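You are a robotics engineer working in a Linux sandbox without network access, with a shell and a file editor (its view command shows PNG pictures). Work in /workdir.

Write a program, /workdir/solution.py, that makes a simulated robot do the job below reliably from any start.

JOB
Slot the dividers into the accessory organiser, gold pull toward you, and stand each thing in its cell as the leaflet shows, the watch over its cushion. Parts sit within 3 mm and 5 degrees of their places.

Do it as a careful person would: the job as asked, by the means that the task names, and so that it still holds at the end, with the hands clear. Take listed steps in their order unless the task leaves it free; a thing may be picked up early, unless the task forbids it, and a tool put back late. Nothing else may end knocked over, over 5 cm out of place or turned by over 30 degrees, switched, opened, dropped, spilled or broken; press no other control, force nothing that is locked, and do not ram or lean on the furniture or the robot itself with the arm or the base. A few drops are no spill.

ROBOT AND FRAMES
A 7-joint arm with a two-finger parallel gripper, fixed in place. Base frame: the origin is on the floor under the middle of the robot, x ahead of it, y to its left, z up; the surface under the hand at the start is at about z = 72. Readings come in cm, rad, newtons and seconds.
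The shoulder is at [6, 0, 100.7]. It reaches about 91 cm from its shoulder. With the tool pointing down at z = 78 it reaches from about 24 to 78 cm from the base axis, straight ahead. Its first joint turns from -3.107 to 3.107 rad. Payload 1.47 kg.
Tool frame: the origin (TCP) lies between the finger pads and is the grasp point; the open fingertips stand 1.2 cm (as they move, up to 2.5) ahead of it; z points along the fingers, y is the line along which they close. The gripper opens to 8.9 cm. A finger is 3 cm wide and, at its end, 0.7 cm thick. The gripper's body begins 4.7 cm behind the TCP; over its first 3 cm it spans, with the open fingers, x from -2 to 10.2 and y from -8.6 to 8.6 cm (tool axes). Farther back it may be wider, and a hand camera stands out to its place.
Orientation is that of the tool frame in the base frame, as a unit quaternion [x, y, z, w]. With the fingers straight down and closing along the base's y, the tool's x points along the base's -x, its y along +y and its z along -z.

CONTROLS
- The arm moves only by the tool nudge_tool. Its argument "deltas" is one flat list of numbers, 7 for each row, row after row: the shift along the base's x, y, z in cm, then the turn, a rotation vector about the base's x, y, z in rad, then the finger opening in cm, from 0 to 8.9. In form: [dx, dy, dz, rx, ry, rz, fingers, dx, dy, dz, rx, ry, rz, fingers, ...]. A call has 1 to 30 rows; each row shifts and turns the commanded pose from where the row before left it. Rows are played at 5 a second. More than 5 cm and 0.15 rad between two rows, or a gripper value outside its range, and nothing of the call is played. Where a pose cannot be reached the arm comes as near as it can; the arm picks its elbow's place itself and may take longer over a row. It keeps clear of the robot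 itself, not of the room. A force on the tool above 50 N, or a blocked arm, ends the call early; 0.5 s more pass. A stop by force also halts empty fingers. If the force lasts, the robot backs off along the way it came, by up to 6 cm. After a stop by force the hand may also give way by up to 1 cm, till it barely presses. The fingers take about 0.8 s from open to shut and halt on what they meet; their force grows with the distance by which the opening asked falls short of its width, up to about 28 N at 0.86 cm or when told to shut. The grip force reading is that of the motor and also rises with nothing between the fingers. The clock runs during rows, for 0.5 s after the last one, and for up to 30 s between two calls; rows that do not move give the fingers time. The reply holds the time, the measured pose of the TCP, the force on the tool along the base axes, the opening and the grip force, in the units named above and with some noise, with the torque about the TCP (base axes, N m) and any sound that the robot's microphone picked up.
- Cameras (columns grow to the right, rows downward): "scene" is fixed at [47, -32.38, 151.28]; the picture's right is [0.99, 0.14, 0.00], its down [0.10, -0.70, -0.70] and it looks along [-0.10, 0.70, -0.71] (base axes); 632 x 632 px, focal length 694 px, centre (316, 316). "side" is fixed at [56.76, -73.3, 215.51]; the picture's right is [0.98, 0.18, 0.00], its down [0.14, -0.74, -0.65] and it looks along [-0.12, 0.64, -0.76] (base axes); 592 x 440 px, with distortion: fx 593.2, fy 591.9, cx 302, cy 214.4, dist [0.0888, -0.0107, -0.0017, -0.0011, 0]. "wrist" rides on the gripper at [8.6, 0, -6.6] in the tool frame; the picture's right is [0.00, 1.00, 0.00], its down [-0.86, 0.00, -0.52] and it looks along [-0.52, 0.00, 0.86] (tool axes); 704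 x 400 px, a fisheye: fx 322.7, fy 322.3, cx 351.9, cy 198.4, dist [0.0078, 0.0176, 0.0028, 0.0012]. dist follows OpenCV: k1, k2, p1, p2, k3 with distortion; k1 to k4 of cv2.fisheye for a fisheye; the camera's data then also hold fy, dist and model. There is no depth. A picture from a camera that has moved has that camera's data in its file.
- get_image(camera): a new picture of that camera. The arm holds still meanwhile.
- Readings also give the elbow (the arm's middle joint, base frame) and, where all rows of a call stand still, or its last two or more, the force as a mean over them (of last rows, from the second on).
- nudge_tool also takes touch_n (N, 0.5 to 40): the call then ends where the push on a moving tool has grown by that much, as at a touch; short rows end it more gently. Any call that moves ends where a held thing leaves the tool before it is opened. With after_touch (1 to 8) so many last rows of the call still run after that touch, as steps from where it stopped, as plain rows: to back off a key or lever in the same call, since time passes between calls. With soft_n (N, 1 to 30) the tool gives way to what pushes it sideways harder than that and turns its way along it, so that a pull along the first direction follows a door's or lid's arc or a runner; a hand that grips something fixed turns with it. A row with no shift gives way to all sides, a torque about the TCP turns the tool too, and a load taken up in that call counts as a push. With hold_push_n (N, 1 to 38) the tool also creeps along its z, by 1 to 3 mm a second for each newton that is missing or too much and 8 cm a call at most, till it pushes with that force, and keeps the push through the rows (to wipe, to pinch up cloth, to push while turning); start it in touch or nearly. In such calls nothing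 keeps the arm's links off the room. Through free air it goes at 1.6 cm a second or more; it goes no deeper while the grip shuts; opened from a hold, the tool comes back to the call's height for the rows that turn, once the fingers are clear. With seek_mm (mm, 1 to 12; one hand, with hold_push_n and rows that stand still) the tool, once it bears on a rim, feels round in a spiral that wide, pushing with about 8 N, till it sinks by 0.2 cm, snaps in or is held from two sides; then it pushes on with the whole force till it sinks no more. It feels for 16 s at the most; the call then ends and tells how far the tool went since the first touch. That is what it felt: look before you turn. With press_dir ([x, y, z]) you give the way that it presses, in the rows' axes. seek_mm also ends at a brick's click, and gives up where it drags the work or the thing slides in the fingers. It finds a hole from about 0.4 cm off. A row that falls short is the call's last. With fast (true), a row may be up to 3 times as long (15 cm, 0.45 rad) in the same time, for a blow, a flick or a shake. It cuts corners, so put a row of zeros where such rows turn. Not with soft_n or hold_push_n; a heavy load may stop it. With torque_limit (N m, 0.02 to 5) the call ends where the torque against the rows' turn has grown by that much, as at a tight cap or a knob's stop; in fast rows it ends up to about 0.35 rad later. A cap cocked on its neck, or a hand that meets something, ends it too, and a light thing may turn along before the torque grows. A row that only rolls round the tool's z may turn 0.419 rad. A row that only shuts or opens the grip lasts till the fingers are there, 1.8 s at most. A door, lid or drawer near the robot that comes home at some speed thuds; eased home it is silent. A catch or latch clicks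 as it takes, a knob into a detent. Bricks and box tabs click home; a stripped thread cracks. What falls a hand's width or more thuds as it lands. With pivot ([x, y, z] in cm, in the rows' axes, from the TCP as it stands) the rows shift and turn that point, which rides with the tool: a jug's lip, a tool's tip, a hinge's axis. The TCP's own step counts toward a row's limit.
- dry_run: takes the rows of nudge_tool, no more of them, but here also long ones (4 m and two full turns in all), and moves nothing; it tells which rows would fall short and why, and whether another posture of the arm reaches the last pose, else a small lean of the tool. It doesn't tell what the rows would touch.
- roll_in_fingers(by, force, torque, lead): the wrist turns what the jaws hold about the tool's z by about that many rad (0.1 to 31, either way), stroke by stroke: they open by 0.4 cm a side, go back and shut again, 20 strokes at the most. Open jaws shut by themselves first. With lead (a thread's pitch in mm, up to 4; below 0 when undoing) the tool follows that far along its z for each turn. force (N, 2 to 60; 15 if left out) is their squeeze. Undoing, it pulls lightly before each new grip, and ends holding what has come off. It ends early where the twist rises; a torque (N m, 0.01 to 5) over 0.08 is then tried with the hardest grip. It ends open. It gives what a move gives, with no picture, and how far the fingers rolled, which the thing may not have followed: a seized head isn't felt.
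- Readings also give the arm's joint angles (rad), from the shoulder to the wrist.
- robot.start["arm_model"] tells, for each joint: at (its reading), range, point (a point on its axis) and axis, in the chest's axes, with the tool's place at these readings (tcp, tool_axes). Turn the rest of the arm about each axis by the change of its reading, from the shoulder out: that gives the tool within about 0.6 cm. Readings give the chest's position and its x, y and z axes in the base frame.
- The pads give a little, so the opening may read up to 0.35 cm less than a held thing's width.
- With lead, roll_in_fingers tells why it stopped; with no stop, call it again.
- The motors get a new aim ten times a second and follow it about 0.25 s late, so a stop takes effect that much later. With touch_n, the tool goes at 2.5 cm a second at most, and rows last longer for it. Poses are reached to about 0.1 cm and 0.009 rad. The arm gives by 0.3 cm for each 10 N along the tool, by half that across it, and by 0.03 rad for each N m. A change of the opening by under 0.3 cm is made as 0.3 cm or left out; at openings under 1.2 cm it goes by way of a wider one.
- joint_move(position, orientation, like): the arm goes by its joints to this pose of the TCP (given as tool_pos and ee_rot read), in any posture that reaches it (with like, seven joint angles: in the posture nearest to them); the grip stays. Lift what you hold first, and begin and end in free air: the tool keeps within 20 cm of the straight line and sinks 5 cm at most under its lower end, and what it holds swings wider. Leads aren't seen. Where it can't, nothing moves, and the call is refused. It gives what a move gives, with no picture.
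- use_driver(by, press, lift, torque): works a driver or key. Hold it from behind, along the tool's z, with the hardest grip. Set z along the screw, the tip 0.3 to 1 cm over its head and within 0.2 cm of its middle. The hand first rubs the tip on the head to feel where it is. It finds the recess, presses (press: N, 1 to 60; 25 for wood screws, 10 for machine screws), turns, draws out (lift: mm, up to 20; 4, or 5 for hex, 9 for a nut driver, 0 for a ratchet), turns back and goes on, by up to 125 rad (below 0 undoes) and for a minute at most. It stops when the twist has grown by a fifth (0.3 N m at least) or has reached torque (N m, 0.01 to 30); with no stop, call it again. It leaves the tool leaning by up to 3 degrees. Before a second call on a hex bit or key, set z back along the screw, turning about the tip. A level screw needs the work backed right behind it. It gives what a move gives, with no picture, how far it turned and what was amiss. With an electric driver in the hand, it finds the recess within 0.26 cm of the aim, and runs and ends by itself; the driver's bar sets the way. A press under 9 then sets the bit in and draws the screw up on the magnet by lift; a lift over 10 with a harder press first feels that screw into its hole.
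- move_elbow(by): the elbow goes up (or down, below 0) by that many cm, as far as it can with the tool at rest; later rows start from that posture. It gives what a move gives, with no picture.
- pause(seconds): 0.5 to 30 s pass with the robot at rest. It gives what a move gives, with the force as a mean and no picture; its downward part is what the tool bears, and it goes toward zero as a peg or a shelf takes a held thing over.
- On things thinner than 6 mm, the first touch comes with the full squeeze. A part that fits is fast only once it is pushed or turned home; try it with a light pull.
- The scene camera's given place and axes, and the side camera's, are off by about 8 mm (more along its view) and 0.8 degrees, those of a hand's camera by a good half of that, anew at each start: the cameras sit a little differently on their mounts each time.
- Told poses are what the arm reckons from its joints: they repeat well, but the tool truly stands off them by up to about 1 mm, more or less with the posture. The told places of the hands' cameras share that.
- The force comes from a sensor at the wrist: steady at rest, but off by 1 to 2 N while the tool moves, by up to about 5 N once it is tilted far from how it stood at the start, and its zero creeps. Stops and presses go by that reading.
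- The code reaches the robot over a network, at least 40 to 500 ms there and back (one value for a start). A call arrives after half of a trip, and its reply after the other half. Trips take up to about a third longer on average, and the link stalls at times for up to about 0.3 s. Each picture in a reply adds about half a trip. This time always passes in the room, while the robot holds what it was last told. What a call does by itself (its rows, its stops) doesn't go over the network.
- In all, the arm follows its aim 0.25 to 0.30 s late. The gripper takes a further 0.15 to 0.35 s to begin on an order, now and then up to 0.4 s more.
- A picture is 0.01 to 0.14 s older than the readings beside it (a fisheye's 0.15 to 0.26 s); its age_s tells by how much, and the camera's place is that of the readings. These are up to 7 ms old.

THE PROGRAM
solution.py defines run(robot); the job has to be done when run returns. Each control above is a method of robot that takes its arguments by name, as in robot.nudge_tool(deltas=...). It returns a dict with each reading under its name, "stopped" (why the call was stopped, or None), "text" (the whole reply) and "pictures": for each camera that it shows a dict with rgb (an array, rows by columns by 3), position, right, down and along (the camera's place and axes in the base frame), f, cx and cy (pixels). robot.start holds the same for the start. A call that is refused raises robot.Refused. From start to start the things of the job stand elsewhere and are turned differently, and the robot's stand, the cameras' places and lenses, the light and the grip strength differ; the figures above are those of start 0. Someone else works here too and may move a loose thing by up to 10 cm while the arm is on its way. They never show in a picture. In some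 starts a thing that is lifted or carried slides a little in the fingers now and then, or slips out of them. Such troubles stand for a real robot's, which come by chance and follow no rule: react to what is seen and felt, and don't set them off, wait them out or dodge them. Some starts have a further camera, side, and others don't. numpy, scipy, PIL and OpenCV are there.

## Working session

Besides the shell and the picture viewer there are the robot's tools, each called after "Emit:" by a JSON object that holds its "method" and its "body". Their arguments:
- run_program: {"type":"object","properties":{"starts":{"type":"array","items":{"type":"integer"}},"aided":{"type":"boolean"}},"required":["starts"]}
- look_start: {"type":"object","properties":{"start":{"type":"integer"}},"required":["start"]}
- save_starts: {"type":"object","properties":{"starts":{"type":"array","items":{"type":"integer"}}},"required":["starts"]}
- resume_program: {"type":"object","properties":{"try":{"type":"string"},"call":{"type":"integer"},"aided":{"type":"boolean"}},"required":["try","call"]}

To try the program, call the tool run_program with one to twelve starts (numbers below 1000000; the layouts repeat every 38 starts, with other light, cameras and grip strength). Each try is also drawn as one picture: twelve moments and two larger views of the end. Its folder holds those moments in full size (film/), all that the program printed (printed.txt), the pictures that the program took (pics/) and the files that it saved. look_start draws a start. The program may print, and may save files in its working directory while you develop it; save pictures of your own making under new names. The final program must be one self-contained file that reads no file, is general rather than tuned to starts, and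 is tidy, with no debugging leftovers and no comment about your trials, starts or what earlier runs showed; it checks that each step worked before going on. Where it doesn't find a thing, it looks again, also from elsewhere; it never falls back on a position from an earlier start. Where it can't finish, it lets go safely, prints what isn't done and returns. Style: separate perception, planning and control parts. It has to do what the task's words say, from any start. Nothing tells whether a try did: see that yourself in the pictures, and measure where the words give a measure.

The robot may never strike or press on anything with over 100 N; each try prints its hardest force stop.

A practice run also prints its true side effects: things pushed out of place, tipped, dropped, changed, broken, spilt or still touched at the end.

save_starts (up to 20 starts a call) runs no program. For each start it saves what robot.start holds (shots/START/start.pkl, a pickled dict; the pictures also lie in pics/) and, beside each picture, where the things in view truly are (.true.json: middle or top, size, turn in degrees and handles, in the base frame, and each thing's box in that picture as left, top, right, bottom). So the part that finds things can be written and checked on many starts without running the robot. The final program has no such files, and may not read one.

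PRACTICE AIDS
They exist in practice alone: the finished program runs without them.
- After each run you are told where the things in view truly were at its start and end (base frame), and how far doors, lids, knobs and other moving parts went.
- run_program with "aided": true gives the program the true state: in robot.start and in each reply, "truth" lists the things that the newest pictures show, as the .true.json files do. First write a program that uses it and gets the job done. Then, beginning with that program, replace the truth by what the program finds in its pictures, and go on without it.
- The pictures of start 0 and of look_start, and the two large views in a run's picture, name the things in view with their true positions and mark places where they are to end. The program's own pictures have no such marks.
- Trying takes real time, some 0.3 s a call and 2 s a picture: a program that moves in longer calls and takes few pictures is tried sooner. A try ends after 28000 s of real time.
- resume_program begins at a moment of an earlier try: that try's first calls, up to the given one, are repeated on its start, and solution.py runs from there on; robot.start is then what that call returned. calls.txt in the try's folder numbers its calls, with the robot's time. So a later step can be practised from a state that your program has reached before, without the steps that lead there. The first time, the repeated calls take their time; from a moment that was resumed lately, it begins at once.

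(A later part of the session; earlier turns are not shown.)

```bash
cd /workdir && cat src/j_arm.py src/k_job.py
```

```text
# ======================================================================================
# Control
# ======================================================================================

class Trouble(Exception):
    """A step did not go as planned."""


class Arm:
    """The robot's controls in terms of tool poses."""

    def __init__(self, robot, kinematics):
        self.robot, self.kinematics = robot, kinematics
        self.reading, self.asked = robot.start, FULL_OPENING
        self.aim = self.pose  # where the rows have put the commanded pose

    @property
    def pose(self):
        return Pose(Rotation.from_quat(self.reading['ee_rot']).as_matrix(), self.reading['tool_pos'])

    @property
    def opening(self):
        return self.reading['width']

    @property
    def wrench(self):
        return np.r_[self.reading['contact_force'], self.reading['moment']]

    def note(self, reading):
        """Take in a reply. The tool scatters a little about its aim, so small misses count only in part."""
        self.reading = reading
        distance, angle = self.aim.gap_to(self.pose)
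        share = 1.0 if reading['stopped'] or distance > 0.3 or angle > 0.02 else 0.3
        self.aim = self.aim.turned(share * turn_vector(self.pose.R @ self.aim.R.T)).shifted(share * (self.pose.p - self.aim.p))

    def follow(self, poses, rest=0, **options):
        """Go through the poses and rest for some rows. Tells whether nothing stopped the arm."""
        poses = list(poses) + [poses[-1] if poses else self.aim] * rest
        for k in range(0, len(poses), 30):
            stops = [self.aim, *poses[k:k + 30]]
            rows = [[*(b.p - a.p), *turn_vector(b.R @ a.R.T), self.asked] for a, b in itertools.pairwise(stops)]
            reading = self.robot.nudge_tool(deltas=np.ravel(rows).tolist(), **options)
            self.aim = stops[-1]
            if reading['stopped'] or k + 30 >= len(poses):
                self.note(reading)
                return not reading['stopped']

    def go(self, goal, step=2.0, rest=0):
        return self.follow(self.kinematics.line(self.aim, goal, step), rest)

    def feel(self, goal, step, push):
        """Go straight to a pose unless something is touched. Tells whether nothing was."""
        return self.follow(self.kinematics.line(self.aim, goal, step), touch_n=push)

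    def is_at(self, goal, slack=0.25):
        distance, angle = self.pose.gap_to(goal)
        return distance < slack and angle < slack / 8

    def grip(self, opening):
        opening = float(np.clip(opening, 0, FULL_OPENING))
        if opening != self.asked:
            self.asked = opening
            self.follow([], 1)

    def tidy_posture(self):
        """Bring the elbow back up if it has wandered, since the plans count on that posture."""
        joints, reached = self.kinematics.solve([self.pose])
        if reached[0] and np.abs(joints[0] - self.reading['joint angles'])[[2, 6]].max() > 0.3:
            try:
                self.note(self.robot.joint_move(position=self.reading['tool_pos'], orientation=self.reading['ee_rot'],
                                                like=joints[0].tolist()))
            except self.robot.Refused:
                return
            self.follow([], 2)

    def picture(self):
        return self.robot.get_image(camera='wrist')['pictures']['wrist']


@dataclass
class Load:
    """A body between the fingers."""
    body: Body
    held: Pose  # its pose in the tool frame
    width: float  # what the opening reads while it is there
    site: Site  # where it was taken from
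    contact: Contact


class Eyes:
    """Takes the hand's camera round the table and keeps the scene up to date."""

    def __init__(self, hand_, scene, planner):
        self.hand, self.scene, self.planner = hand_, scene, planner
        self.searches = 0
        self.tray_in_doubt = False

    def look(self, poses):
        views = []
        for pose in poses:
            self.hand.travel(pose, FULL_OPENING)
            self.hand.tidy_posture()
            views.append(self.hand.view())
        return views

    def look_all_over(self):
        """Views of the whole table, each time from other places."""
        shift = ((0, 0), (5, 5), (-4, -5))[self.searches % 3]
        self.searches += 1
        return self.look(self.planner.survey_poses(shift))

    def survey(self, pictures):
        scene, shoulder = self.scene, self.planner.kinematics.shoulder
        scene.board = find_board([View(p) for camera, p in pictures.items() if camera != 'wrist'], shoulder, TABLE_HEIGHT)
        for _ in range(3):
            views = self.look_all_over()
            if scene.calibrate(views, shoulder):
                return scene.search(views)
        raise Trouble('the board and the leaflet are not found')

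    def search(self):
        views = self.look_all_over()
        self.scene.check_others(views)
        self.scene.search(views)

    def measure_tray(self):
        """Find the organiser and measure it from close by. Gives the views."""
        for _ in range(3):
            if self.scene.tray is None:
                self.search()
            if tray := self.scene.tray:
                views = self.look(self.planner.close_views(tray))
                if self.scene.refit(tray, views):
                    self.tray_in_doubt = False
                    return views
                self.scene.lose(tray)
        raise Trouble('the organiser is not found')

    def measure(self, step):
        """Find a step's part and measure it from close by."""
        scene = self.scene
        for _ in range(3):
            if scene.tray is None or self.tray_in_doubt:
                self.measure_tray()
            if scene.parts[step] is None:
                self.search()
            if (part := scene.parts[step]) and scene.tray:
                inside = scene.in_organiser(part)
                views = self.look(self.planner.close_views(scene.tray if inside and part.kind.symmetry == 2 else part))
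                if inside:
                    scene.refit(scene.tray, views)
                found = scene.refit(part, views, True)
                if not found:
                    scene.lose(part)
                scene.check_others(views, part)
                if found and scene.tray:
                    return part
        raise Trouble('it is not found')

    def inspect(self):
        """Measure the organiser and all that is in it."""
        views = self.measure_tray()
        for part in self.scene.parts:
            if part and self.scene.in_organiser(part) and not self.scene.refit(part, views):
                self.scene.lose(part)


class Hand:
    """Moves about, picks up and sets down, and checks each of these by feel and sight."""

    def __init__(self, arm, scene, planner):
        self.arm, self.scene, self.planner = arm, scene, planner
        self.load = None

    def view(self):
        return View(self.arm.picture(), self.arm.opening, self.scene.mount_error, self.scene.balance)

    def tidy_posture(self):
        if not self.load and self.planner.roomy(self.arm.pose):
            self.arm.tidy_posture()

    def check_load(self):
        if self.load and self.arm.reading['stopped']:
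            self.arm.follow([], 3)
        if self.load and self.arm.opening < self.load.width - 0.25:
            self.scene.lose(self.load.body)
            self.load = None
            raise Trouble('it slipped out of the fingers')

    def move(self, poses, rest=0):
        """Follow poses on which nothing should be in the way."""
        free = self.arm.follow(poses, rest)
        self.check_load()
        if not free:
            raise Trouble('the arm was stopped on its way')

    def go(self, goal, step=2.0):
        self.move(self.planner.kinematics.line(self.arm.aim, goal, step))

    def travel(self, goal, opening=None):
        """Go to a pose through free air. Tells whether it was reached."""
        arm, load = self.arm, self.load and (self.load.body, self.load.held)
        if opening is not None:
            arm.asked = opening
        for _ in range(2):
            self.move(self.planner.route(arm.aim, goal, max(arm.asked, arm.opening), load), 2)
            if arm.is_at(goal, 0.6):
                return True
            self.tidy_posture()
        return False

    def take(self, body, site, contact):
        """Grip a body and check that it is between the fingers."""
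        arm, tool, width = self.arm, contact.tool, contact.grasp.width
        above = site.withdrawn(tool)
        if not self.travel(above, FULL_OPENING):
            raise Trouble('it is out of reach')
        if not self.scene.still_there(body, self.view()):
            raise Trouble('it has moved')
        arm.grip(contact.opening)
        if not (arm.feel(tool @ Pose(p=-4 * Z), 0.5, 5) and arm.feel(tool, 0.3, 4) and arm.is_at(tool)):
            arm.go(above)
            raise Trouble('the fingers met something')
        arm.grip(width - 1)
        if abs(arm.opening - width + body.kind.give) > min(0.25 + body.kind.give, 0.45 * width):
            self.let_go(contact.opening, above)
            raise Trouble('the grip is wrong')
        self.load = Load(body, contact.grasp.tool.inv(), arm.opening, site, contact)

    def let_go(self, opening, above):
        arm = self.arm
        if self.load:
            self.load.body.pose = arm.pose @ self.load.held
        self.load = None
        arm.grip(opening)
        arm.go(arm.aim @ Pose(p=-3 * Z), 0.5)
        arm.go(above)

    def lower(self, rest):
        """Lower the load till it touches. Gives how far above its resting pose the tool then is."""
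        arm = self.arm
        if arm.pose.p[2] < rest.p[2] + 1.7 or arm.feel(rest.shifted(1.5 * Z), 0.3, 4):
            arm.feel(rest.shifted(-0.6 * Z), 0.1, 3)
        self.check_load()
        return arm.pose.p[2] - rest.p[2]

    def slot_in(self, rest):
        """Ease a divider into its slots, stepping aside from whatever it meets on the way.

        Heights are those of the tool over its resting pose. The slots' mouths are met at 3 cm and a
        crossing divider's notches at 1.5 cm, or higher by as much as the divider has slid in the fingers.
        """
        arm, axes = self.arm, (rest @ self.load.held).levelled().R
        arm.feel(rest.shifted(5 * Z), 0.4, 4)
        self.move([], 3)
        free, aim, stalls = arm.wrench, rest, 0
        for _ in range(24):
            arm.feel(aim.shifted(-0.8 * Z), 0.1, 2.5)
            if arm.pose.p[2] < rest.p[2] + 2.2:
                arm.feel(aim.shifted(-0.9 * Z), 0.06, 6.5)
            self.check_load()
            height = arm.pose.p[2] - rest.p[2]
            self.move([arm.aim.shifted(-0.08 * Z)], 3)
            force, torque = (arm.wrench - free).reshape(2, 3) @ axes
            if height < 0.35 or (height < 1.3 and force[2] > 1.5):
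                return
            if np.linalg.norm(force) < 0.9:
                continue
            # A load on one end shows as a torque; the slots' slanted mouths push the divider toward their middle.
            push = np.array([force[0] + torque[1] / 0.09, force[1]])
            step = 0.08 * push / max(np.abs(push).max(), 0.8)
            if abs(force[1]) < 0.7:
                stalls += 1
                step[1] += (stalls % 4 == 0) * (0.07 if height > 2.5 else 0.025) * stalls * (-1) ** (stalls // 4)
            offset = np.clip((aim.p - rest.p) @ axes[:, :2] + step, -0.7, 0.7)
            aim = Pose(aim.R, rest.p + axes[:, :2] @ offset).turned(np.clip(2 * torque[2], -0.25, 0.25) * DEG * Z)
            self.move([aim.shifted((height + 0.12) * Z)], 1)
        raise Trouble('it does not go into its slots')

    def carry_out(self, move):
        body, goal = move.body, move.put.tool
        self.take(body, move.source, move.take)
        self.go(move.take.tool.shifted(2 * Z), 0.4)
        self.go(move.source.lifted(move.take.tool))
        if not self.travel(move.target.lifted(goal)):
            raise Trouble('its place is out of reach')
        view = self.view()
        body.pose = self.arm.pose @ self.load.held
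        if move.final and not self.scene.still_there(self.scene.tray, view):
            raise Trouble('the organiser has moved')
        if body.kind.symmetry == 2:
            self.slot_in(goal)
        elif self.lower(goal) > 1.9:
            raise Trouble('something is in the way at its place')
        self.let_go(move.put.opening, move.target.withdrawn(goal))

    def turn_organiser(self, site, contact, lift, tools):
        self.take(self.scene.tray, site, contact)
        self.go(contact.tool.shifted(lift * Z), 0.3)
        self.move(tools, 1)
        self.lower(tools[-1].shifted(-lift * Z))
        self.let_go(contact.opening, site.withdrawn(self.arm.pose))
        self.scene.tray.pose = self.scene.tray.pose.levelled()

    def come_clear(self):
        """After trouble: put back what is held, and rise clear of the table's things."""
        arm, load, safe = self.arm, self.load, self.scene.board.pose.p[2] + CARRY_HEIGHT
        if load and load.body.kind is TRAY:
            arm.feel(arm.aim.shifted(-CARRY_HEIGHT * Z), 0.2, 3)
            self.let_go(load.contact.opening, load.site.withdrawn(arm.pose))
        elif load:
            try:
                self.go(arm.aim.shifted(max(safe - (arm.aim @ load.held).p[2], 0) * Z), 0.6)
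                self.travel(load.site.lifted(load.contact.tool))
                self.lower(load.contact.tool)
                self.let_go(load.contact.opening, load.site.withdrawn(load.contact.tool))
            except Trouble:
                if self.load:
                    arm.feel(arm.aim.shifted((safe - 2 * CARRY_HEIGHT - arm.aim.p[2]) * Z), 0.3, 3)
                    self.let_go(load.contact.opening, load.site.withdrawn(arm.pose))
        arm.go(arm.aim.shifted(max(safe + 3 - arm.aim.p[2], 0) * Z), 1.0)


class Job:
    """Works through the leaflet's steps, and checks each before the next."""

    def __init__(self, robot):
        self.start, self.scene = robot.start, Scene()
        kinematics = Kinematics(robot.start)
        self.planner, self.arm = Planner(kinematics, self.scene), Arm(robot, kinematics)
        self.hand = Hand(self.arm, self.scene, self.planner)
        self.eyes = Eyes(self.hand, self.scene, self.planner)

    def keep_trying(self, name, action, attempts):
        """Repeat an action till it tells that nothing is left to do."""
        for attempt in range(attempts):
            try:
                if action(attempt):
                    return True
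            except Trouble as trouble:
                print(f'{name}: {trouble}')
                self.hand.come_clear()
                self.eyes.tray_in_doubt = True
        return False

    def face_organiser(self, attempt):
        self.eyes.measure_tray()
        if self.scene.pull_faces_robot():
            return True
        if not (turning := self.planner.turning()):
            raise Trouble('there is no way to turn it')
        self.hand.turn_organiser(*turning)
        return False

    def place(self, step, attempt):
        self.eyes.measure(step)
        if self.scene.in_place(step, 0.65 if attempt < 3 else 0.9):
            return True
        if not (move := self.planner.transfer(step)):
            raise Trouble('there is no way to move it')
        self.hand.carry_out(move)
        return False

    def left_to_do(self):
        return [step for step in range(len(LEAFLET_STEPS)) if not self.scene.in_place(step, 0.9)]

    def work(self):
        self.eyes.survey(self.start['pictures'])
        for _ in range(3):
            if not self.keep_trying(TRAY.name, self.face_organiser, 6):
                return
            for step in self.left_to_do():
                kind = LEAFLET_STEPS[step][0]
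                if not self.keep_trying(kind.name, partial(self.place, step), 8) and (kind.symmetry == 2 or kind is CUSHION):
                    return
            self.eyes.inspect()
            if not self.left_to_do() and self.scene.pull_faces_robot():
                return

    def run(self):
        home = self.arm.pose
        try:
            self.work()
            self.hand.travel(home, FULL_OPENING)
        except Trouble as trouble:
            print(trouble)
            self.hand.come_clear()
        undone = [LEAFLET_STEPS[step][0].name for step in self.left_to_do()]
        if not (self.scene.tray and self.scene.pull_faces_robot()):
            undone.insert(0, 'organiser with its pull toward the robot')
        print('Not in place: ' + ', '.join(undone) if undone else 'Everything is in its place.')


def run(robot):
    Job(robot).run()
```

```bash
cd /workdir && cat dbg.py build.py ed.py lg.sh score.py p1.py resume.py dev.py; ls; ls runs
```

```text
import pickle, sys, time, traceback
class Spy:
    def __init__(s, robot):
        s.r=robot; s.start=robot.start; s.Refused=robot.Refused; s.log=[]; s.n=0; s.job=None; s.truth={}; s.t=0
    def where(s):
        f=sys._getframe(2); out=[]
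        while f and f.f_code.co_name not in ('run','<module>'):
            out.append(f.f_code.co_name); f=f.f_back
        return '/'.join(n for n in out[::-1] if n not in ('follow','picture','<listcomp>','work','keep_trying','move','view','carry_out','experiment','take2'))
    def dropping(s,L):
        k=s.job.scene.parts.index(L.body)
        if k in s.todrop: s.todrop.remove(k); return True
    def state(s):
        j=s.job; S=j.scene; P=lambda b: b and (b.pose.R,b.pose.p,b.score)
        return dict(mount=S.mount_error,balance=S.balance,board=P(S.board),leaflet=P(S.leaflet),tray=P(S.tray),parts=[P(b) for b in S.parts],holders=[P(b) for b in S.holders],
                    load=(l:=j.hand.load) and (S.parts.index(l.body) if l.body in S.parts else -1,l.held.R,l.held.p))
    def __getattr__(s,name):
        def call(**kw):
            w=s.where(); L=s.job and s.job.hand.load
            if DROP and name=='nudge_tool' and L and w in ('place/travel','travel') and s.dropping(L):
                d=np.reshape(kw['deltas'],(-1,7)).copy(); k=int(s.rng.integers(0,max(1,len(d)-3))); asked=d[0,6]; d=d[:k+4]; d[k:,6]=min(L.width+1.5,8.9)
                s.out(f'    # INJECT {L.body.kind.name} row {k} of {len(kw["deltas"])//7}'); print(f'<drop {L.body.kind.name} {s.n}>',end=' ')
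                s.r.nudge_tool(deltas=d.ravel().tolist()); s.n+=1; r=dict(s.r.nudge_tool(deltas=[0,0,0,0,0,0,asked]),stopped='the held thing left the tool')
            else: r=getattr(s.r,name)(**kw)
            s.n+=1; e=dict(n=s.n,name=name,where=w,kw=kw,r={k:v for k,v in r.items() if k!='pictures'})
            if name=='get_image':
                e['cam']={k:v for k,v in r['pictures'][kw['camera']].items() if k!='rgb'}; e['state']=s.state(); e['width']=s.job.arm.opening
            elif 'tool_pos' in r:
                s.t=r['time']
                f=lambda v,n=2:' '.join(f'{x:.{n}f}' for x in v)
                s.out(f"{s.n} {r['time']:.0f}s {w} rows {len(kw.get('deltas',[]))//7} p {f(r['tool_pos'])} F {f(r['contact_force'],1)} M {f(r['moment'])} w {r['width']:.2f} g {r['finger_force']:.0f} {(r['stopped'] or '').replace('stopped in row','STOP').split(';')[0].replace(': the force on the tool changed by as much as was asked','')}")
            s.log.append(e); return r
        return call
    def out(s,t): s.lines=getattr(s,'lines',[]) if 'lines' in s.__dict__ else []; s.lines.append(t)
    def save(s):
        pickle.dump(dict(log=s.log,start=s.start,state=s.state()),open('log.pkl','wb')); open('log.txt','w').write('\n'.join(s.lines)+'\n')
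def trace(spy,cls,name,show):
    old=getattr(cls,name)
    def new(self,*a,**k):
        t0=time.process_time(); r=old(self,*a,**k)
        try: t=show(self,r,*a,**k)
        except Exception as e: t=f'trace error {e!r}'
        if t: spy.out(f'    # {name} {t} ({time.process_time()-t0:.1f}s)')
        return r
    new.__name__=name; setattr(cls,name,new)
RESUME=None
DROP=None
def restore(job,st):
    S=job.scene;B=lambda k,v:v and Body(k,Pose(v[0],v[1]),v[2])
    S.mount_error,S.balance=st['mount'],st['balance'];S.board=B(BOARD,st['board']);S.leaflet=B(LEAFLET_STAND,st['leaflet']);S.tray=B(TRAY,st['tray'])
    S.holders=[B(HOLDERS,v) for v in st['holders']];S.parts=[B(k,v) for (k,_),v in zip(LEAFLET_STEPS,st['parts'])]
    job.arm.asked=st['asked']
    if st['load']:
        body=S.parts[st['load'][0]] if st['load'][0]>=0 else S.tray;held=Pose(*st['load'][1:]);g=Grasp(held.inv(),job.arm.opening)
        job.hand.load=Load(body,held,job.arm.opening,job.planner.site(body,body.pose,0.0,[g]),Contact(g,body.pose@g.tool,g.width+2,1,0))
    job.eyes.survey=lambda *a:None
def run(robot):
    spy=Spy(robot); spy.lines=[]
    if RESUME:
        import base64; st=pickle.loads(base64.b64decode(RESUME)); spy.start={**st['start'],**robot.start}; spy.start.update({k:st['start'][k] for k in ('arm_model','chest axes','chest position')}); spy.n=st['n']
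    job=spy.job=Job(spy); S=job.scene
    if RESUME: restore(job,st)
    spy.rng=np.random.default_rng(int(abs(robot.start['tool_pos'][0]*977+robot.start['joint angles'][3]*1e5+sum(p['rgb'][::9,::9].sum() for p in robot.start['pictures'].values()))))
    spy.todrop=list(DROP(spy.rng)) if DROP else []
    take=Hand.take
    def take2(self,*a): take(self,*a); self.view()
    Hand.take=take2
    r2=lambda v:np.round(np.asarray(v,float),2).tolist()
    trace(spy,Scene,'refit',lambda s,r,b,*a,**k:f'{b.kind.name} {r} score {b.score:.2f} mid {r2(b.middle)} yaw {b.pose.yaw/DEG:.1f} tilt {b.pose.tilt/DEG:.1f}')
    trace(spy,Scene,'in_place',lambda s,r,k,*a:(r or S.tray and S.parts[k] and S.in_organiser(S.parts[k])) and sys._getframe(2).f_code.co_name=='place' and f'{k} {r} off {r2(s.goal(k).local(s.parts[k].middle)-s.parts[k].kind.middle)} angle {s.misfit(k)[2]/DEG:.1f}')
    trace(spy,Scene,'search',lambda s,r,*a,**k:' '.join(f'{b.score:.2f}' if b else 'LOST' for b in [s.tray]+s.parts))
    trace(spy,Scene,'lose',lambda s,r,b:b.kind.name)
    trace(spy,Scene,'calibrate',lambda s,r,*a:f'{r} {np.round(s.mount_error,3)} board {s.board.score:.2f} {r2(s.board.pose.p)}')
    trace(spy,Planner,'transfer',lambda s,m,*a,**k:m and f'{m.body.kind.name} final {m.final} cost {m.cost:.1f} grasp {r2(m.take.grasp.tool.p)} '+' '.join(f'[lee {c.leeway:.2f} open {c.opening:.2f} lean {np.arccos(-c.tool.R[2,2]*0.999999)/DEG:.0f} p {r2(c.tool.p)}]' for c in (m.take,m.put)))
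    old=Trouble.__init__
    def init(self,*a): old(self,*a); spy.out(f'    # TROUBLE {a}'); print(f'[{spy.n}]',end=' ')
    Trouble.__init__=init
    try: experiment(job,spy) if 'experiment' in globals() else job.run()
    except Exception: print(traceback.format_exc()[-900:])
    finally: spy.save(); print('calls',spy.n,'time',round(spy.t),'cpu',round(time.process_time()))
import glob,sys
def text(extra=(),skip=()):
    s=''.join(open(f).read() for f in sorted(glob.glob('/workdir/src/*.py')) if not any(k in f for k in skip))
    return s+''.join('\n\n'+open(f).read() for f in extra)
if __name__=='__main__':
    t=text([a for a in sys.argv[1:] if a.endswith('.py')])
    for a in sys.argv[1:]:
        if a.startswith('DROP='): t=t.replace('DROP=None','DROP=lambda r:'+a[5:])
    compile(t,'s','exec');open('/workdir/solution.py','w').write(t)
def sub(f,a,b,n=1):
    f=f if '.' in f else [p for p in __import__('glob').glob('/workdir/src/*.py') if p.split('/')[-1].startswith(f)][0]
    s=open(f).read();assert a in s,(f,a);open(f,'w').write(s.replace(a,b,n))
def between(f,a,b,new):
    f=f if '.' in f else [p for p in __import__('glob').glob('/workdir/src/*.py') if p.split('/')[-1].startswith(f)][0]
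    s=open(f).read();i=s.index(a);j=s.index(b,i+1) if b else len(s);open(f,'w').write(s[:i]+new+s[j:])
#!/bin/bash
# lg.sh RUN lo hi [pattern]
awk -v lo=$2 -v hi=$3 '/^[0-9]/{n=$1} n>=lo&&n<=hi' runs/$1/log.txt | grep -vE "tidy_posture|search/look|look_all_over" | grep -E "${4:-.}" | sed 's/place\///; s/ rows / r/' | cut -c1-${W:-170}
"""true end state from the last aided pictures"""
from dev import *
for run in sys.argv[1:]:
    L=Log(run);T={}
    for e in L.pics[-3:]:
        for t in L.truth(e['n']): T[(t['name'],tuple(t['centre']))]=t
    T=list(T.values());tr=[t for t in T if kind_of(t) is TRAY]
    if not tr: print(run,'no tray');continue
    tray=true_body(tr[0]);out=[];worst=[0,0]
    for k,(kind,place) in enumerate(LEAFLET_STEPS):
        g=tray.pose@place;c=[t for t in T if kind_of(t) is kind]
        if not c: out.append(f'{kind.name} unseen');continue
        t=min(c,key=lambda t:np.linalg.norm(true_body(t).middle-g.apply(kind.middle)));b=true_body(t);off=g.local(b.middle)-kind.middle
        a=abs(wrap(b.pose.yaw-g.yaw,2*np.pi/(kind.symmetry or 1e9)))/DEG;d=np.linalg.norm(off[:2]);worst=[max(worst[0],d),max(worst[1],a,t['tilt'])]
        if d>0.22 or abs(off[2])>0.15 or a>3 or t['tilt']>3: out.append(f'{kind.name} {off} yaw {a:.0f} tilt {t["tilt"]}')
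    print(run,'tray yaw off',round(wrap(tray.pose.yaw-L.scene().board.pose.yaw)/DEG,1),'worst',np.round(worst,2),'; '.join(out))
from dev import *
from geo import load
from tr import truth
def scene_of(i):
    T=truth(i);S=Scene();S.board=Body(BOARD,true_board(T).shifted(0));S.board.pose=S.board.pose@Pose(p=(0,0.2,0))
    known=None
    for r in RUNS:
        if r.endswith(f'start{i}'): known=prepared(r)
    lf=[t for t in T if t['name']=='leaflet']
    S.leaflet=Body(LEAFLET_STAND,S.board.pose@Pose(p=(0,21,-0.9)))
    if known:
        B=known[3];S.leaflet=find_leaflet(known[1],known[2],known[4])
    else:
        B=[]
        for t in T:
            if not kind_of(t): continue
            b=true_body(t)
            if t['tilt']>2 and b.kind is not TRAY:
                l=S.board.pose.local(b.middle)[:2];k=np.argmax(abs(l)-BOARD_HALF)
                b.pose=b.pose.turned(t['tilt']*DEG*np.cross(Z,S.board.pose.R[:,k]*np.sign(l[k])),b.middle)
            B.append(b)
        xs=[S.board.pose.local(b.middle) for b in B if b.kind.symmetry!=2];xs=[q[0] for q in xs if q[1]>17]
        if xs and min(xs)<25: S.leaflet.pose=S.leaflet.pose@Pose(p=(min(xs)-25,0,0))
    S.tray=[b for b in B if b.kind is TRAY][0]
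    B=sorted(B,key=lambda b:np.linalg.norm(b.middle[:2]))
    for k,(kind,_) in enumerate(LEAFLET_STEPS):
        c=[b for b in B if b.kind is kind and b not in S.parts];S.parts[k]=c[0] if c else None
    S.holders=[Body(HOLDERS,p.pose) for p in S.parts[:4]]
    return S
if __name__=='__main__':
  for i in eval(sys.argv[1]):
    S=scene_of(i);K=Kinematics(load(i));P=Planner(K,S);t0=time.time();out=f'{i}:'
    r=P.turning()
    if r is None: out+=' NO TURN';S.tray.pose=S.board.pose
    else: out+=f' turn lift {r[2]} n {len(r[3])} c {r[1].cost+r[1].grasp.cost:.1f}';S.tray.pose=(r[3][-1]@r[1].grasp.tool.inv()).shifted(-r[2]*Z);out+=f' {S.board.pose.local(S.tray.pose.p)[:2].round()}'
    for k in range(14):
        if S.parts[k] is None: out+=' missing';continue
        out+=' |'
        for n in range(4):
            m=P.transfer(k)
            if m is None: out+=f' NONE {S.parts[k].kind.name} {S.board.pose.local(S.parts[k].middle).round()}';S.parts[k].pose=S.goal(k);break
            out+=('' if m.final else ' S' if m.body is S.parts[k] else ' CLEAR')+f' {m.cost:.1f}'
            if len(sys.argv)>2: print(m.body.kind.name,[ (round(c.leeway,2),round(c.opening,2),round(np.arccos(-c.tool.R[2,2]*0.99999)/DEG),round(c.cost,2)) for c in (m.take,m.put)],m.put.grasp.tool.p,round(fingertip_lead(m.put.grasp.width),2),len(P.close_views(m.body)))
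            m.body.pose=m.target.pose
            if m.final: break
    print(out,round(time.time()-t0),flush=True)
"""resume.py RUN N [experiment.py]: build solution.py to go on from call N of a run"""
import sys,pickle,base64,build
run,n=sys.argv[1],int(sys.argv[2])
D=pickle.load(open(f'runs/{run}/log.pkl','rb'))
e=[e for e in D['log'] if e['n']==n][0];assert e['name']!='get_image'
pics=[p for p in D['log'] if 'state' in p]
st=dict(min(pics,key=lambda p:abs(p['n']-n-0.6))['state'])
st['asked']=[x for x in D['log'] if x['n']<=n and 'deltas' in x['kw']][-1]['kw']['deltas'][-1]
st['start']={k:v for k,v in D['start'].items() if k not in('pictures','truth','text')};st['n']=n
t=build.text()+'\n'+open('dbg.py').read().replace('RESUME=None',f'RESUME={base64.b64encode(pickle.dumps(st))!r}')
if len(sys.argv)>3: t+='\n'+open(sys.argv[3]).read()
open('solution.py','w').write(t);print(e['where'],'load',st['load'] and st['load'][0])
import build,pickle,sys,time,types
open('/workdir/tmp/sol.py','w').write(build.text());sys.path.insert(0,'/workdir/tmp')
import sol
from sol import *
from sheet import sheet
np.set_printoptions(precision=2,suppress=True,linewidth=200)
NAMES={'coiled tan belt':0,'amber scent bottle':1,'coiled navy belt':2,'red nail varnish':3,'watch cushion':4,'white nail varnish':5,'purple ring case':6,'green balm pot':7,'teal ring case':8,'gold bangle watch':9}
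THINGS=[k for k,_ in LEAFLET_STEPS[4:]]
def kind_of(t):
    n=t['name']
    return THINGS[NAMES[n]] if n in NAMES else {'accessory organiser':TRAY,'long divider':LONG_DIVIDER,'short divider':SHORT_DIVIDER}.get(n)
def true_body(t,kind=None):
    k=kind or kind_of(t);R=turn(t['yaw']*DEG*Z)
    off={'organiser':-0.65,'watch':-0.25}.get(k.name,0)
    return Body(k,Pose(R,np.array(t['centre'])-R@(k.middle+off*Y)))
def overlay(view,bodies,r=None,size=310,at=None,gamma=0.7):
    im=(255*(view.rgb[:,:,::-1]/255.)**gamma).astype('u1')
    if r:
        c=view.project(bodies[0].middle if at is None else at);s=size/(2*r);o=c-r
        im=cv2.warpAffine(im,np.array([[s,0,-o[0]*s],[0,s,-o[1]*s]]),(size,size),flags=cv2.INTER_CUBIC)
    else:
        s=size;o=np.zeros(2);im=cv2.warpAffine(im,np.array([[s,0,0],[0,s,0.]]),(int(im.shape[1]*s),int(im.shape[0]*s)),flags=cv2.INTER_CUBIC)
    for b in bodies:
        p,_,so,_,_=outline(b.kind,b.pose.local(view.eye),4/322)
        uv=view.project(b.pose.apply(p))
        for q,k,ok in zip(uv,so,view.sees(uv)):
            if ok: cv2.circle(im,((q-o)*s*16).astype(int),14,(0,255,0) if k>=0 else (255,255,0),-1,cv2.LINE_AA,4)
    return im
import os,glob
def survey(run):
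    S=pickle.load(open(run+'/survey.pkl','rb'))
    V=[View(s['pic'],s['width']) for s in S['shots']]
    f=run+'/cal.pkl'
    if not os.path.exists(f): pickle.dump(calibrate_mount(V),open(f,'wb'))
    e,cloud=pickle.load(open(f,'rb'))
    for v in V: v.correct(e,np.zeros(3))
    T={}
    for s in S['shots']:
        for t in s['truth'] or []: T[(t['name'],tuple(t['centre']))]=t
    return S['start'],V,cloud,list(T.values()),e
def true_board(T):
    D=[t for t in T if 'divider' in t['name']];yaw=D[0]['yaw']*DEG
    c=np.mean([d['centre'][:2] for d in D],0)+28*np.array([np.cos(yaw),np.sin(yaw)])
    return Pose.flat(*c,72.9,yaw)
def ortho(V,frame,half,pitch):
    P=Plan(frame,half,pitch);A=[]
    for v in V:
        c,ok=P.look_up(v,v.rgb.astype('f4'));c[~ok]=np.nan;A.append(c)
    return np.nan_to_num(np.nanmedian(A,0))[::-1,:,::-1].astype('u1').copy()
def prepared(run):
    st,V,cloud,T,e=survey(run)
    kinds={k.name:k for k in [TRAY]+[k for k,_ in LEAFLET_STEPS]}
    truth=[Body(kinds[n],Pose(R,p)) for n,R,p in pickle.load(open(run+'/bodies.pkl','rb'))]
    for t in T:
        if kind_of(t) and t['tilt']<2:
            o=true_body(t);k=np.argmin([np.linalg.norm(x.middle-o.middle) for x in truth]);truth[k]=o
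    B=Body(BOARD,true_board(T));bal=felt_colour(V,B)
    for v in V: v.correct(e,bal)
    B=fit_body(B,V,freedom_of(B,0.7,0.3,0,0.015))
    return st,V,cloud,truth,B
def err(b,o):
    k=b.kind;d=np.linalg.norm(b.middle-o.middle)
    tilt=np.arccos(np.clip(b.pose.R[:,2]@o.pose.R[:,2],-1,1))/DEG
    sp=0 if not k.symmetry or o.pose.tilt>0.1 else wrap((o.pose.inv()@b.pose).yaw,2*np.pi/(1 if k is TRAY else k.symmetry))/DEG
    return d,tilt,sp
RUNS=[r for r in sorted(glob.glob('runs/*_start*')) if os.path.exists(r+'/bodies.pkl')]
class Log:
    def __init__(s,run):
        run=run if run.startswith('runs') else 'runs/'+run
        s.run=run;D=pickle.load(open(run+'/log.pkl','rb'));s.log=D['log'];s.start=D['start'];s.end=D['state']
        s.pics=[e for e in s.log if e['name']=='get_image'];s.by={e['n']:e for e in s.log}
        s.files={int(os.path.basename(f).split('_')[0]):f for f in glob.glob(run+'/pics/*_wrist.*g')}
        ks=sorted(k for k in s.files if k>0)[-len(s.pics):];s.files={e['n']:s.files[k] for e,k in zip(s.pics,ks)}
    def view(s,n):
        e=s.by[n];pic=dict(e['cam'],rgb=np.ascontiguousarray(cv2.imread(s.files[n])[:,:,::-1]))
        return View(pic,e['width'],s.end['mount'],s.end['balance'])
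    def scene(s,n=None):
        st=s.by[n]['state'] if n else s.end;S=Scene();B=lambda k,v:v and Body(k,Pose(v[0],v[1]),v[2])
        S.mount_error,S.balance=st['mount'],st['balance'];S.board=B(BOARD,st['board']);S.leaflet=B(LEAFLET_STAND,st['leaflet']);S.tray=B(TRAY,st['tray'])
        S.holders=[B(HOLDERS,v) for v in st['holders']];S.parts=[B(k,v) for (k,_),v in zip(LEAFLET_STEPS,st['parts'])]
        S.load=st['load'] and (S.parts[st['load'][0]] if st['load'][0]>=0 else S.tray,Pose(*st['load'][1:]))
        return S
    def truth(s,n): return [t for t in s.by[n]['r'].get('truth') or [] if kind_of(t)]
    def where(s,pat): return [e['n'] for e in s.pics if pat in e['where']]
def show(ims,cols=3,scale=1.0,labels=None): sheet(ims,'tmp/a.png',cols,scale,labels)
belts.py
build.py
cal.py
col.py
col2.py
col3.py
dbg.py
dev.py
e1.py
e2.py
ed.py
geo.py
inhand.py
lg.sh
mont.py
p1.py
p2.py
p3.py
pics
resume.py
runs
score.py
sheet.py
shots
slides.py
slog.py
solution.py
src
start0
t1.py
t10.py
t11.py
t12.py
t13.py
t14.py
t15.py
t16.py
t17.py
t2.py
t3.py
t4.py
t5.py
t6.py
t7.py
t8.py
t9.py
tmp
tr.py
v1.py
v2.py
v3.py
v4.py
v5.py
v6.py
x1.py
x2.py
x3.py
x4.py
x5.py
xlib.py
002_start1
005_start2
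006_start2
007_start14
008_start2
009_start0
009_start19
009_start4
009_start5
010_start1
010_start11
010_start14
010_start15
010_start21
010_start23
010_start29
010_start32
010_start7
010_start8
011_start0
011_start3
012_start0
012_start3
012_start9
013_start3
014_start42
014_start45
014_start57
014_start61
015_start100
015_start101
015_start102
016_start103
016_start104
016_start105
016_start106
016_start107
016_start108
017_start0
017_start12
017_start13
017_start2
017_start3
017_start9
```

```bash
cd /workdir; cat t15.py e2.py v5.py; cat t14.py
```

```text
"""finding dropped dividers"""
from dev import *
def sets():
    for run in sorted(glob.glob('runs/017_*')):
        L=Log(run);ns=np.array(L.where('closeup'));sv=np.array([n for n in L.where('look_all_over') if 'survey' not in L.by[n]['where'] and 'search' not in L.by[n]['where']])
        for g in np.split(ns,np.flatnonzero(np.diff(ns)>12)+1):
            yield run[9:],L,sv[sv<g[0]][-12:].tolist(),g.tolist()
def derr(b,T):
    c=[t for t in T if kind_of(t) is b.kind];t=min(c,key=lambda t:np.linalg.norm(b.middle-t['centre']))
    x=b.pose.R[:,0]
    return t,np.linalg.norm(b.middle-t['centre']),b.pose.tilt/DEG-t['tilt'],wrap(np.arctan2(x[1],x[0])-t['yaw']*DEG,np.pi)/DEG
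if __name__=='__main__':
  for name,L,sv,cl in sets():
    if len(sys.argv)>1 and name[5:] not in sys.argv[1:]: continue
    S=L.scene(sv[1]);V=[L.view(n) for n in sv];T=[t for n in sv for t in L.truth(n)];C=[L.view(n) for n in cl[-4:]]
    F=Finder(V,S.board,S.tray);out=[]
    for k in range(4):
        if S.parts[k] is None:
            t0=time.time();b=S.parts[k]=F.find(LEAFLET_STEPS[k][0],S.bodies());t,d,ti,ya=derr(b,T);bl=S.blockers(b)
            o=Body(b.kind,b.pose.turned(np.pi*b.pose.R[:,0],b.middle))
            out.append(f'[{k} tilt {t["tilt"]} s {b.score:.2f} d {d:.1f} {ti:.0f} {ya:.0f} n {notch_contrast(b,V,bl):.2f}/{notch_contrast(o,V,bl):.2f} {time.time()-t0:.0f}s]'+('!!' if d>0.5 or abs(ti)>10 else ''))
    print(name,cl[0],*out,flush=True)
def experiment(job,spy):
    S=job.scene; job.eyes.survey(job.start['pictures']); job.keep_trying('tray',job.face_organiser,6)
    steps=[0,1,2,3]
    if spy.rng.random()<0.4:
        for k in (0,1): job.keep_trying('long',partial(job.place,k),4)
        steps=[2,3]
    for k in steps:
        try:
            job.eyes.measure(k); move=job.planner.transfer(k)
            if not move or S.in_organiser(move.body) or move.body.pose.tilt>0.2: continue
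            spy.todrop=[k]; job.hand.carry_out(move)
        except Trouble as t: print(t)
        job.hand.come_clear()
        S.parts[k]=None
        job.eyes.look_all_over()
        T={}
        for e in spy.log[-24:]:
            for t in e['r'].get('truth') or []:
                if 'divider' in t['name']: T[tuple(t['centre'])]=t
        known=[b.middle for b in S.parts[:4] if b]+getattr(job,'fallen',[])
        for t in T.values():
            c=np.array(t['centre'])
            if all(np.linalg.norm(c-m)>0.8 for m in known):
                print(t['name'],np.round(S.tray.pose.local(c),1),'yaw',round(wrap(t['yaw']*DEG-S.tray.pose.yaw)/DEG),'tilt',t['tilt']); job.fallen=getattr(job,'fallen',[])+[c]
                b=Body(LEAFLET_STEPS[k][0],Pose.flat(*(c-1.5*Z),t['yaw']*DEG)); out=job.planner.kinematics.bearing(c); h=out+wrap(b.pose.yaw+np.pi/2-out,np.pi)
                closeup(job,[job.planner.viewpoint(c,h,np.array(o,float)) for o in ((10,6,19),(-8,-6,19),(10,-6,19),(-8,6,19))])
def closeup(job,poses): job.eyes.look([p for p in poses if p])
"""v5.py RUN:n:step ... crops around a part with the scene's fit (state after that picture)"""
from dev import *
ims=[];Ls={}
for a in sys.argv[1:]:
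    run,n,k,*r=a.split(':');L=Ls.setdefault(run,None) or Log(run);Ls[run]=L
    ns=[e['n'] for e in L.pics];i=next(i for i,x in enumerate(ns) if x>=int(n));v=L.view(ns[i]);k=int(k)
    b=next((S.parts[k] for S in (L.scene(m) for m in ns[i+1:]) if S.parts[k]),None)
    ims+=[overlay(v,[],int(r[0]) if r else 110,400,b.middle),overlay(v,[b],int(r[0]) if r else 110,400)]
    print(ns[i],L.by[ns[i]]['where'],b.middle,b.pose.tilt/DEG,[(t['centre'],t['yaw'],t['tilt']) for t in L.truth(ns[i]) if kind_of(t) is b.kind])
show(ims,4)
from dev import *
def measures(L):
    out=[];cur=[]
    for e in L.log:
        if e['name']=='get_image' and 'measure/look' in e['where'] and 'search' not in e['where']: cur.append(e['n'])
        elif cur and 'measure/look' not in e['where']: out.append(cur);cur=[]
    return out+([cur] if cur else [])
if __name__=='__main__':
  for run in sys.argv[1:]:
    L=Log(run);print(run)
    for l in open(L.run+'/log.txt'):
        if l[0]!=' ': n=int(l.split()[0])
        elif 'refit' in l and 'divider' not in l and 'organiser' not in l:
            name=l.split('refit ')[1].split(' True')[0].split(' False')[0];mid=np.array(eval(l.split('mid ')[1].split(' yaw')[0]));yaw=float(l.split('yaw ')[1].split()[0]);tilt=float(l.split('tilt ')[1].split()[0])
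            m=min(e['n'] for e in L.pics if e['n']>n);T=[t for t in L.truth(m) if kind_of(t).name==name]
            if T:
                b=true_body(T[0]);print('  ',m,name,l.split('score ')[1][:4],mid-b.middle,'yaw %.1f'%(wrap(yaw-T[0]['yaw'],360/(b.kind.symmetry or 1e9))),'tilt',tilt,T[0]['tilt'])
```

View /workdir/start0/pics/000_scene.png

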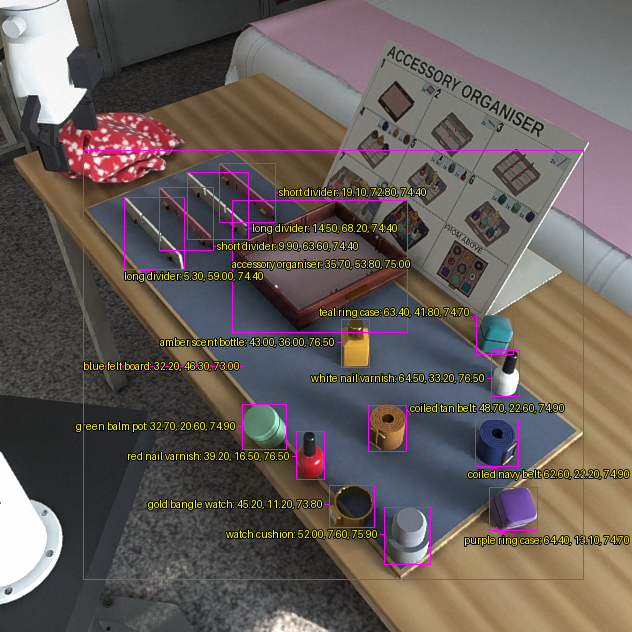

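```bash
cd /workdir && for r in 015_start102 015_start101 014_start57 014_start45 014_start61; do echo == $r; grep -E "calibrate|in_place" runs/$r/log.txt | cut -c1-150 | sed 's/    # //; s/in_place //; s/ (0.0s)//' | tr '\n' ';' ; echo; done; python3 score.py 015_start102 015_start101 014_start57 014_start45 014_start61
```

```text
== 015_start102
calibrate True [ 0.373  0.586 -0.528  0.005  0.006  0.005] board 0.91 [45.43, 5.26, 72.86] (4.4s);0 True off [-0.05, 0.02, 0.2] angle 0.4;1 True off [0.01, 0.05, 0.01] angle 0.7;2 True off [0.02, 0.0, 0.13] angle 0.3;3 True off [0.14, 0.05, 0.11] angle 0.3;4 False off [13.65, -0.29, 0.13] angle 71.3;4 True off [-0.16, 0.03, 0.16] angle 1.4;6 True off [0.03, 0.02, 0.15] angle 0.5;7 False off [-0.35, 0.12, 0.02] angle 0.0;7 True off [-0.01, 0.02, 0.03] angle 0.0;8 False off [-0.22, 0.17, 0.13] angle 0.0;8 False off [-0.2, 0.05, 0.11] angle 0.0;8 True off [-0.16, -0.06, 0.11] angle 0.0;9 True off [0.02, 0.07, 0.04] angle 0.0;10 True off [-0.18, -0.05, 0.08] angle 0.2;11 True off [-0.1, 0.06, -0.0] angle 0.0;12 True off [-0.17, 0.1, 0.14] angle 0.4;13 False off [-0.3, 0.14, 0.14] angle 4.6;13 False off [-0.21, 0.04, 0.13] angle 0.5;13 True off [-0.22, 0.01, 0.16] angle 1.6;8 False off [-0.38, 0.03, 0.11] angle 0.0;8 False off [-0.38, 0.03, 0.12] angle 0.0;8 False off [-0.37, 0.03, 0.13] angle 0.0;8 False off [-0.38, 0.03, 0.09] angle 0.0;8 False off [-0.37, 0.02, 0.11] angle 0.0;8 False off [-0.38, 0.03, 0.14] angle 0.0;8 False off [-0.37, 0.01, 0.07] angle 0.0;8 False off [-0.38, 0.02, 0.1] angle 0.0;
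== 015_start101
calibrate True [-0.3   -0.164  0.713  0.008  0.008 -0.002] board 1.09 [29.63, 39.37, 72.79] (4.7s);0 True off [-0.06, 0.06, 0.13] angle 0.4;1 True off [0.03, 0.05, 0.09] angle 1.3;2 True off [-0.01, -0.03, 0.11] angle 0.8;3 True off [0.04, 0.04, 0.09] angle 0.8;4 True off [-0.07, 0.01, 0.13] angle 1.6;5 False off [-0.84, 0.17, -0.55] angle 67.0;5 False off [-0.81, 0.15, -0.63] angle 67.5;5 False off [-0.83, 0.17, -0.55] angle 67.1;5 False off [-0.85, 0.26, -0.32] angle 63.9;5 False off [-0.83, 0.24, -0.36] angle 63.9;5 False off [-0.83, 0.22, -0.4] angle 64.1;5 False off [-0.84, 0.25, -0.34] angle 63.8;6 True off [0.04, 0.01, 0.16] angle 0.5;7 False off [6.78, -0.36, 0.02] angle 0.0;7 True off [-0.09, 0.07, -0.01] angle 0.0;8 True off [0.05, -0.03, 0.09] angle 0.0;9 False off [-0.06, -0.34, -0.06] angle 0.0;9 True off [-0.0, 0.03, -0.02] angle 0.0;10 False off [-0.27, -0.31, 0.08] angle 3.1;10 True off [-0.06, -0.02, 0.08] angle 0.9;11 True off [0.02, 0.03, 0.02] angle 0.0;12 True off [-0.02, -0.11, 0.11] angle 0.1;13 True off [-0.01, 0.1, 0.16] angle 2.2;5 True off [-0.11, 0.05, 0.13] angle 0.8;2 False off [0.08, 0.13, 0.24] angle 6.3;2 False off [0.15, 0.15, 0.25] angle 6.5;2 False off [0.06, 0.12, 0.27] angle 6.2;2 False off [0.21, 0.13, 0.34] angle 6.5;2 False off [0.15, 0.13, 0.27] angle 6.7;2 False off [0.03, 0.14, 0.24] angle 6.6;2 False off [0.06, 0.13, 0.2] angle 6.3;2 False off [0.18, 0.13, 0.26] angle 6.5;
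== 014_start57
calibrate True [ 0.058  0.407  0.684  0.003 -0.009  0.011] board 0.90 [37.74, 47.6, 72.77] (3.7s);0 True off [-0.03, 0.02, 0.14] angle 0.5;1 True off [-0.1, 0.02, 0.08] angle 1.1;2 True off [0.03, 0.05, 0.07] angle 0.3;3 True off [0.08, 0.06, 0.16] angle 0.1;4 False off [-0.22, 0.07, 0.18] angle 0.5;4 True off [-0.02, 0.14, 0.17] angle 0.9;5 True off [-0.09, 0.02, 0.08] angle 0.6;6 True off [0.02, 0.18, 0.22] angle 0.7;7 True off [-0.1, 0.02, -0.01] angle 0.5;8 True off [-0.04, 0.06, 0.09] angle 0.5;9 True off [0.01, 0.1, 0.02] angle 0.5;10 True off [-0.1, 0.02, 0.08] angle 0.6;11 True off [-0.13, 0.1, -0.04] angle 0.5;12 True off [0.08, 0.05, 0.09] angle 0.6;13 False off [-0.11, -0.17, 0.07] angle 2.3;13 True off [-0.02, -0.03, 0.14] angle 0.7;0 False off [0.02, 0.18, 0.25] angle 5.4;0 False off [0.03, 0.18, 0.26] angle 5.4;0 False off [0.03, 0.18, 0.23] angle 5.4;0 False off [0.02, 0.18, 0.23] angle 5.3;0 False off [0.0, 0.19, 0.28] angle 5.4;0 False off [0.0, 0.18, 0.27] angle 5.3;0 False off [-0.0, 0.17, 0.24] angle 5.2;0 False off [-0.0, 0.19, 0.26] angle 5.4;
== 014_start45
calibrate True [-0.529  0.618 -0.176  0.003  0.    -0.008] board 1.01 [25.04, 46.31, 72.83] (4.0s);0 True off [-0.01, -0.02, 0.09] angle 0.2;1 True off [0.0, 0.02, 0.02] angle 0.8;2 True off [0.09, -0.0, 0.15] angle 0.5;3 True off [0.01, -0.05, 0.06] angle 0.7;4 True off [0.03, 0.06, 0.19] angle 1.0;5 True off [-0.05, -0.0, 0.05] angle 1.0;6 False off [0.05, 0.03, 0.09] angle 3.7;6 True off [-0.06, -0.04, 0.09] angle 0.6;7 True off [0.01, 0.02, 0.04] angle 0.6;8 True off [0.02, 0.1, 0.11] angle 0.6;9 True off [0.03, -0.02, -0.09] angle 0.6;10 True off [-0.06, -0.02, 0.18] angle 0.9;11 True off [-0.0, 0.06, -0.01] angle 0.6;12 True off [-0.01, 0.04, 0.07] angle 0.7;13 True off [-0.06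, -0.1, 0.12] angle 0.8;0 False off [0.03, 0.12, 0.19] angle 4.8;0 False off [0.05, 0.13, 0.22] angle 4.6;0 False off [0.04, 0.1, 0.16] angle 4.6;0 False off [0.03, 0.13, 0.21] angle 4.7;0 False off [0.02, 0.1, 0.16] angle 4.5;0 False off [0.01, 0.13, 0.21] angle 4.7;0 False off [0.03, 0.12, 0.2] angle 4.8;0 True off [0.03, 0.09, 0.12] angle 4.4;2 False off [0.11, 0.18, 0.21] angle 7.3;2 False off [0.15, 0.16, 0.22] angle 7.0;2 False off [0.16, 0.16, 0.15] angle 7.0;2 False off [0.18, 0.19, 0.22] angle 7.3;2 False off [0.15, 0.17, 0.23] angle 7.2;2 False off [0.12, 0.16, 0.21] angle 6.9;2 False off [0.06, 0.17, 0.23] angle 7.2;2 False off [0.18, 0.16, 0.2] angle 7.0;
== 014_start61
calibrate True [ 0.153  0.376 -0.83   0.002 -0.005  0.004] board 0.85 [42.64, 42.75, 72.88] (4.3s);0 True off [-0.02, 0.05, 0.08] angle 0.4;1 True off [-0.04, -0.04, 0.07] angle 0.7;2 True off [0.03, -0.03, 0.2] angle 0.5;3 True off [0.11, -0.0, 0.12] angle 0.9;4 True off [0.14, -0.08, 0.23] angle 1.2;5 True off [0.08, -0.04, 0.03] angle 1.8;6 False off [-0.03, -0.01, 0.06] angle 29.2;6 True off [-0.02, -0.07, 0.03] angle 1.3;7 True off [0.11, 0.04, 0.22] angle 0.4;8 True off [-0.01, 0.04, 0.08] angle 0.4;9 True off [0.11, -0.08, -0.07] angle 0.4;10 True off [-0.04, 0.08, 0.24] angle 0.4;11 True off [-0.06, -0.01, 0.02] angle 0.4;12 True off [0.03, -0.05, 0.1] angle 0.6;13 True off [0.14, -0.15, 0.12] angle 0.4;3 False off [0.23, -0.0, 0.34] angle 0.4;3 True off [0.14, -0.02, 0.31] angle 0.3;0 True off [-0.0, 0.11, 0.23] angle 2.7;2 True off [0.07, -0.03, 0.32] angle 0.1;3 False off [0.1, -0.07, 0.54] angle 0.3;3 False off [0.22, -0.19, 0.42] angle 6.2;3 False off [0.21, -0.19, 0.31] angle 6.3;3 False off [0.1, -0.2, 0.48] angle 6.2;3 False off [0.24, -0.19, 0.49] angle 6.2;3 False off [0.14,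 -0.2, 0.45] angle 6.2;3 False off [0.01, -0.19, 0.47] angle 6.0;3 False off [0.26, -0.19, 0.47] angle 6.1;
015_start102 tray yaw off 0.9 worst [27.86 96.  ] scent bottle [25.13 12.01 -3.48] yaw 31 tilt 96; watch cushion [-0.49  0.06  0.03] yaw 0 tilt 0; teal ring case [-0.29  0.13  0.03] yaw 0 tilt 0; watch [-0.3   0.01  0.02] yaw 1 tilt 0
015_start101 tray yaw off 0.3 worst [0.17 1.  ] 
014_start57 tray yaw off -0.2 worst [0.15 1.  ] 
014_start45 tray yaw off 0.0 worst [0.22 2.  ] 
014_start61 tray yaw off 1.0 worst [0.19 1.  ] 
```

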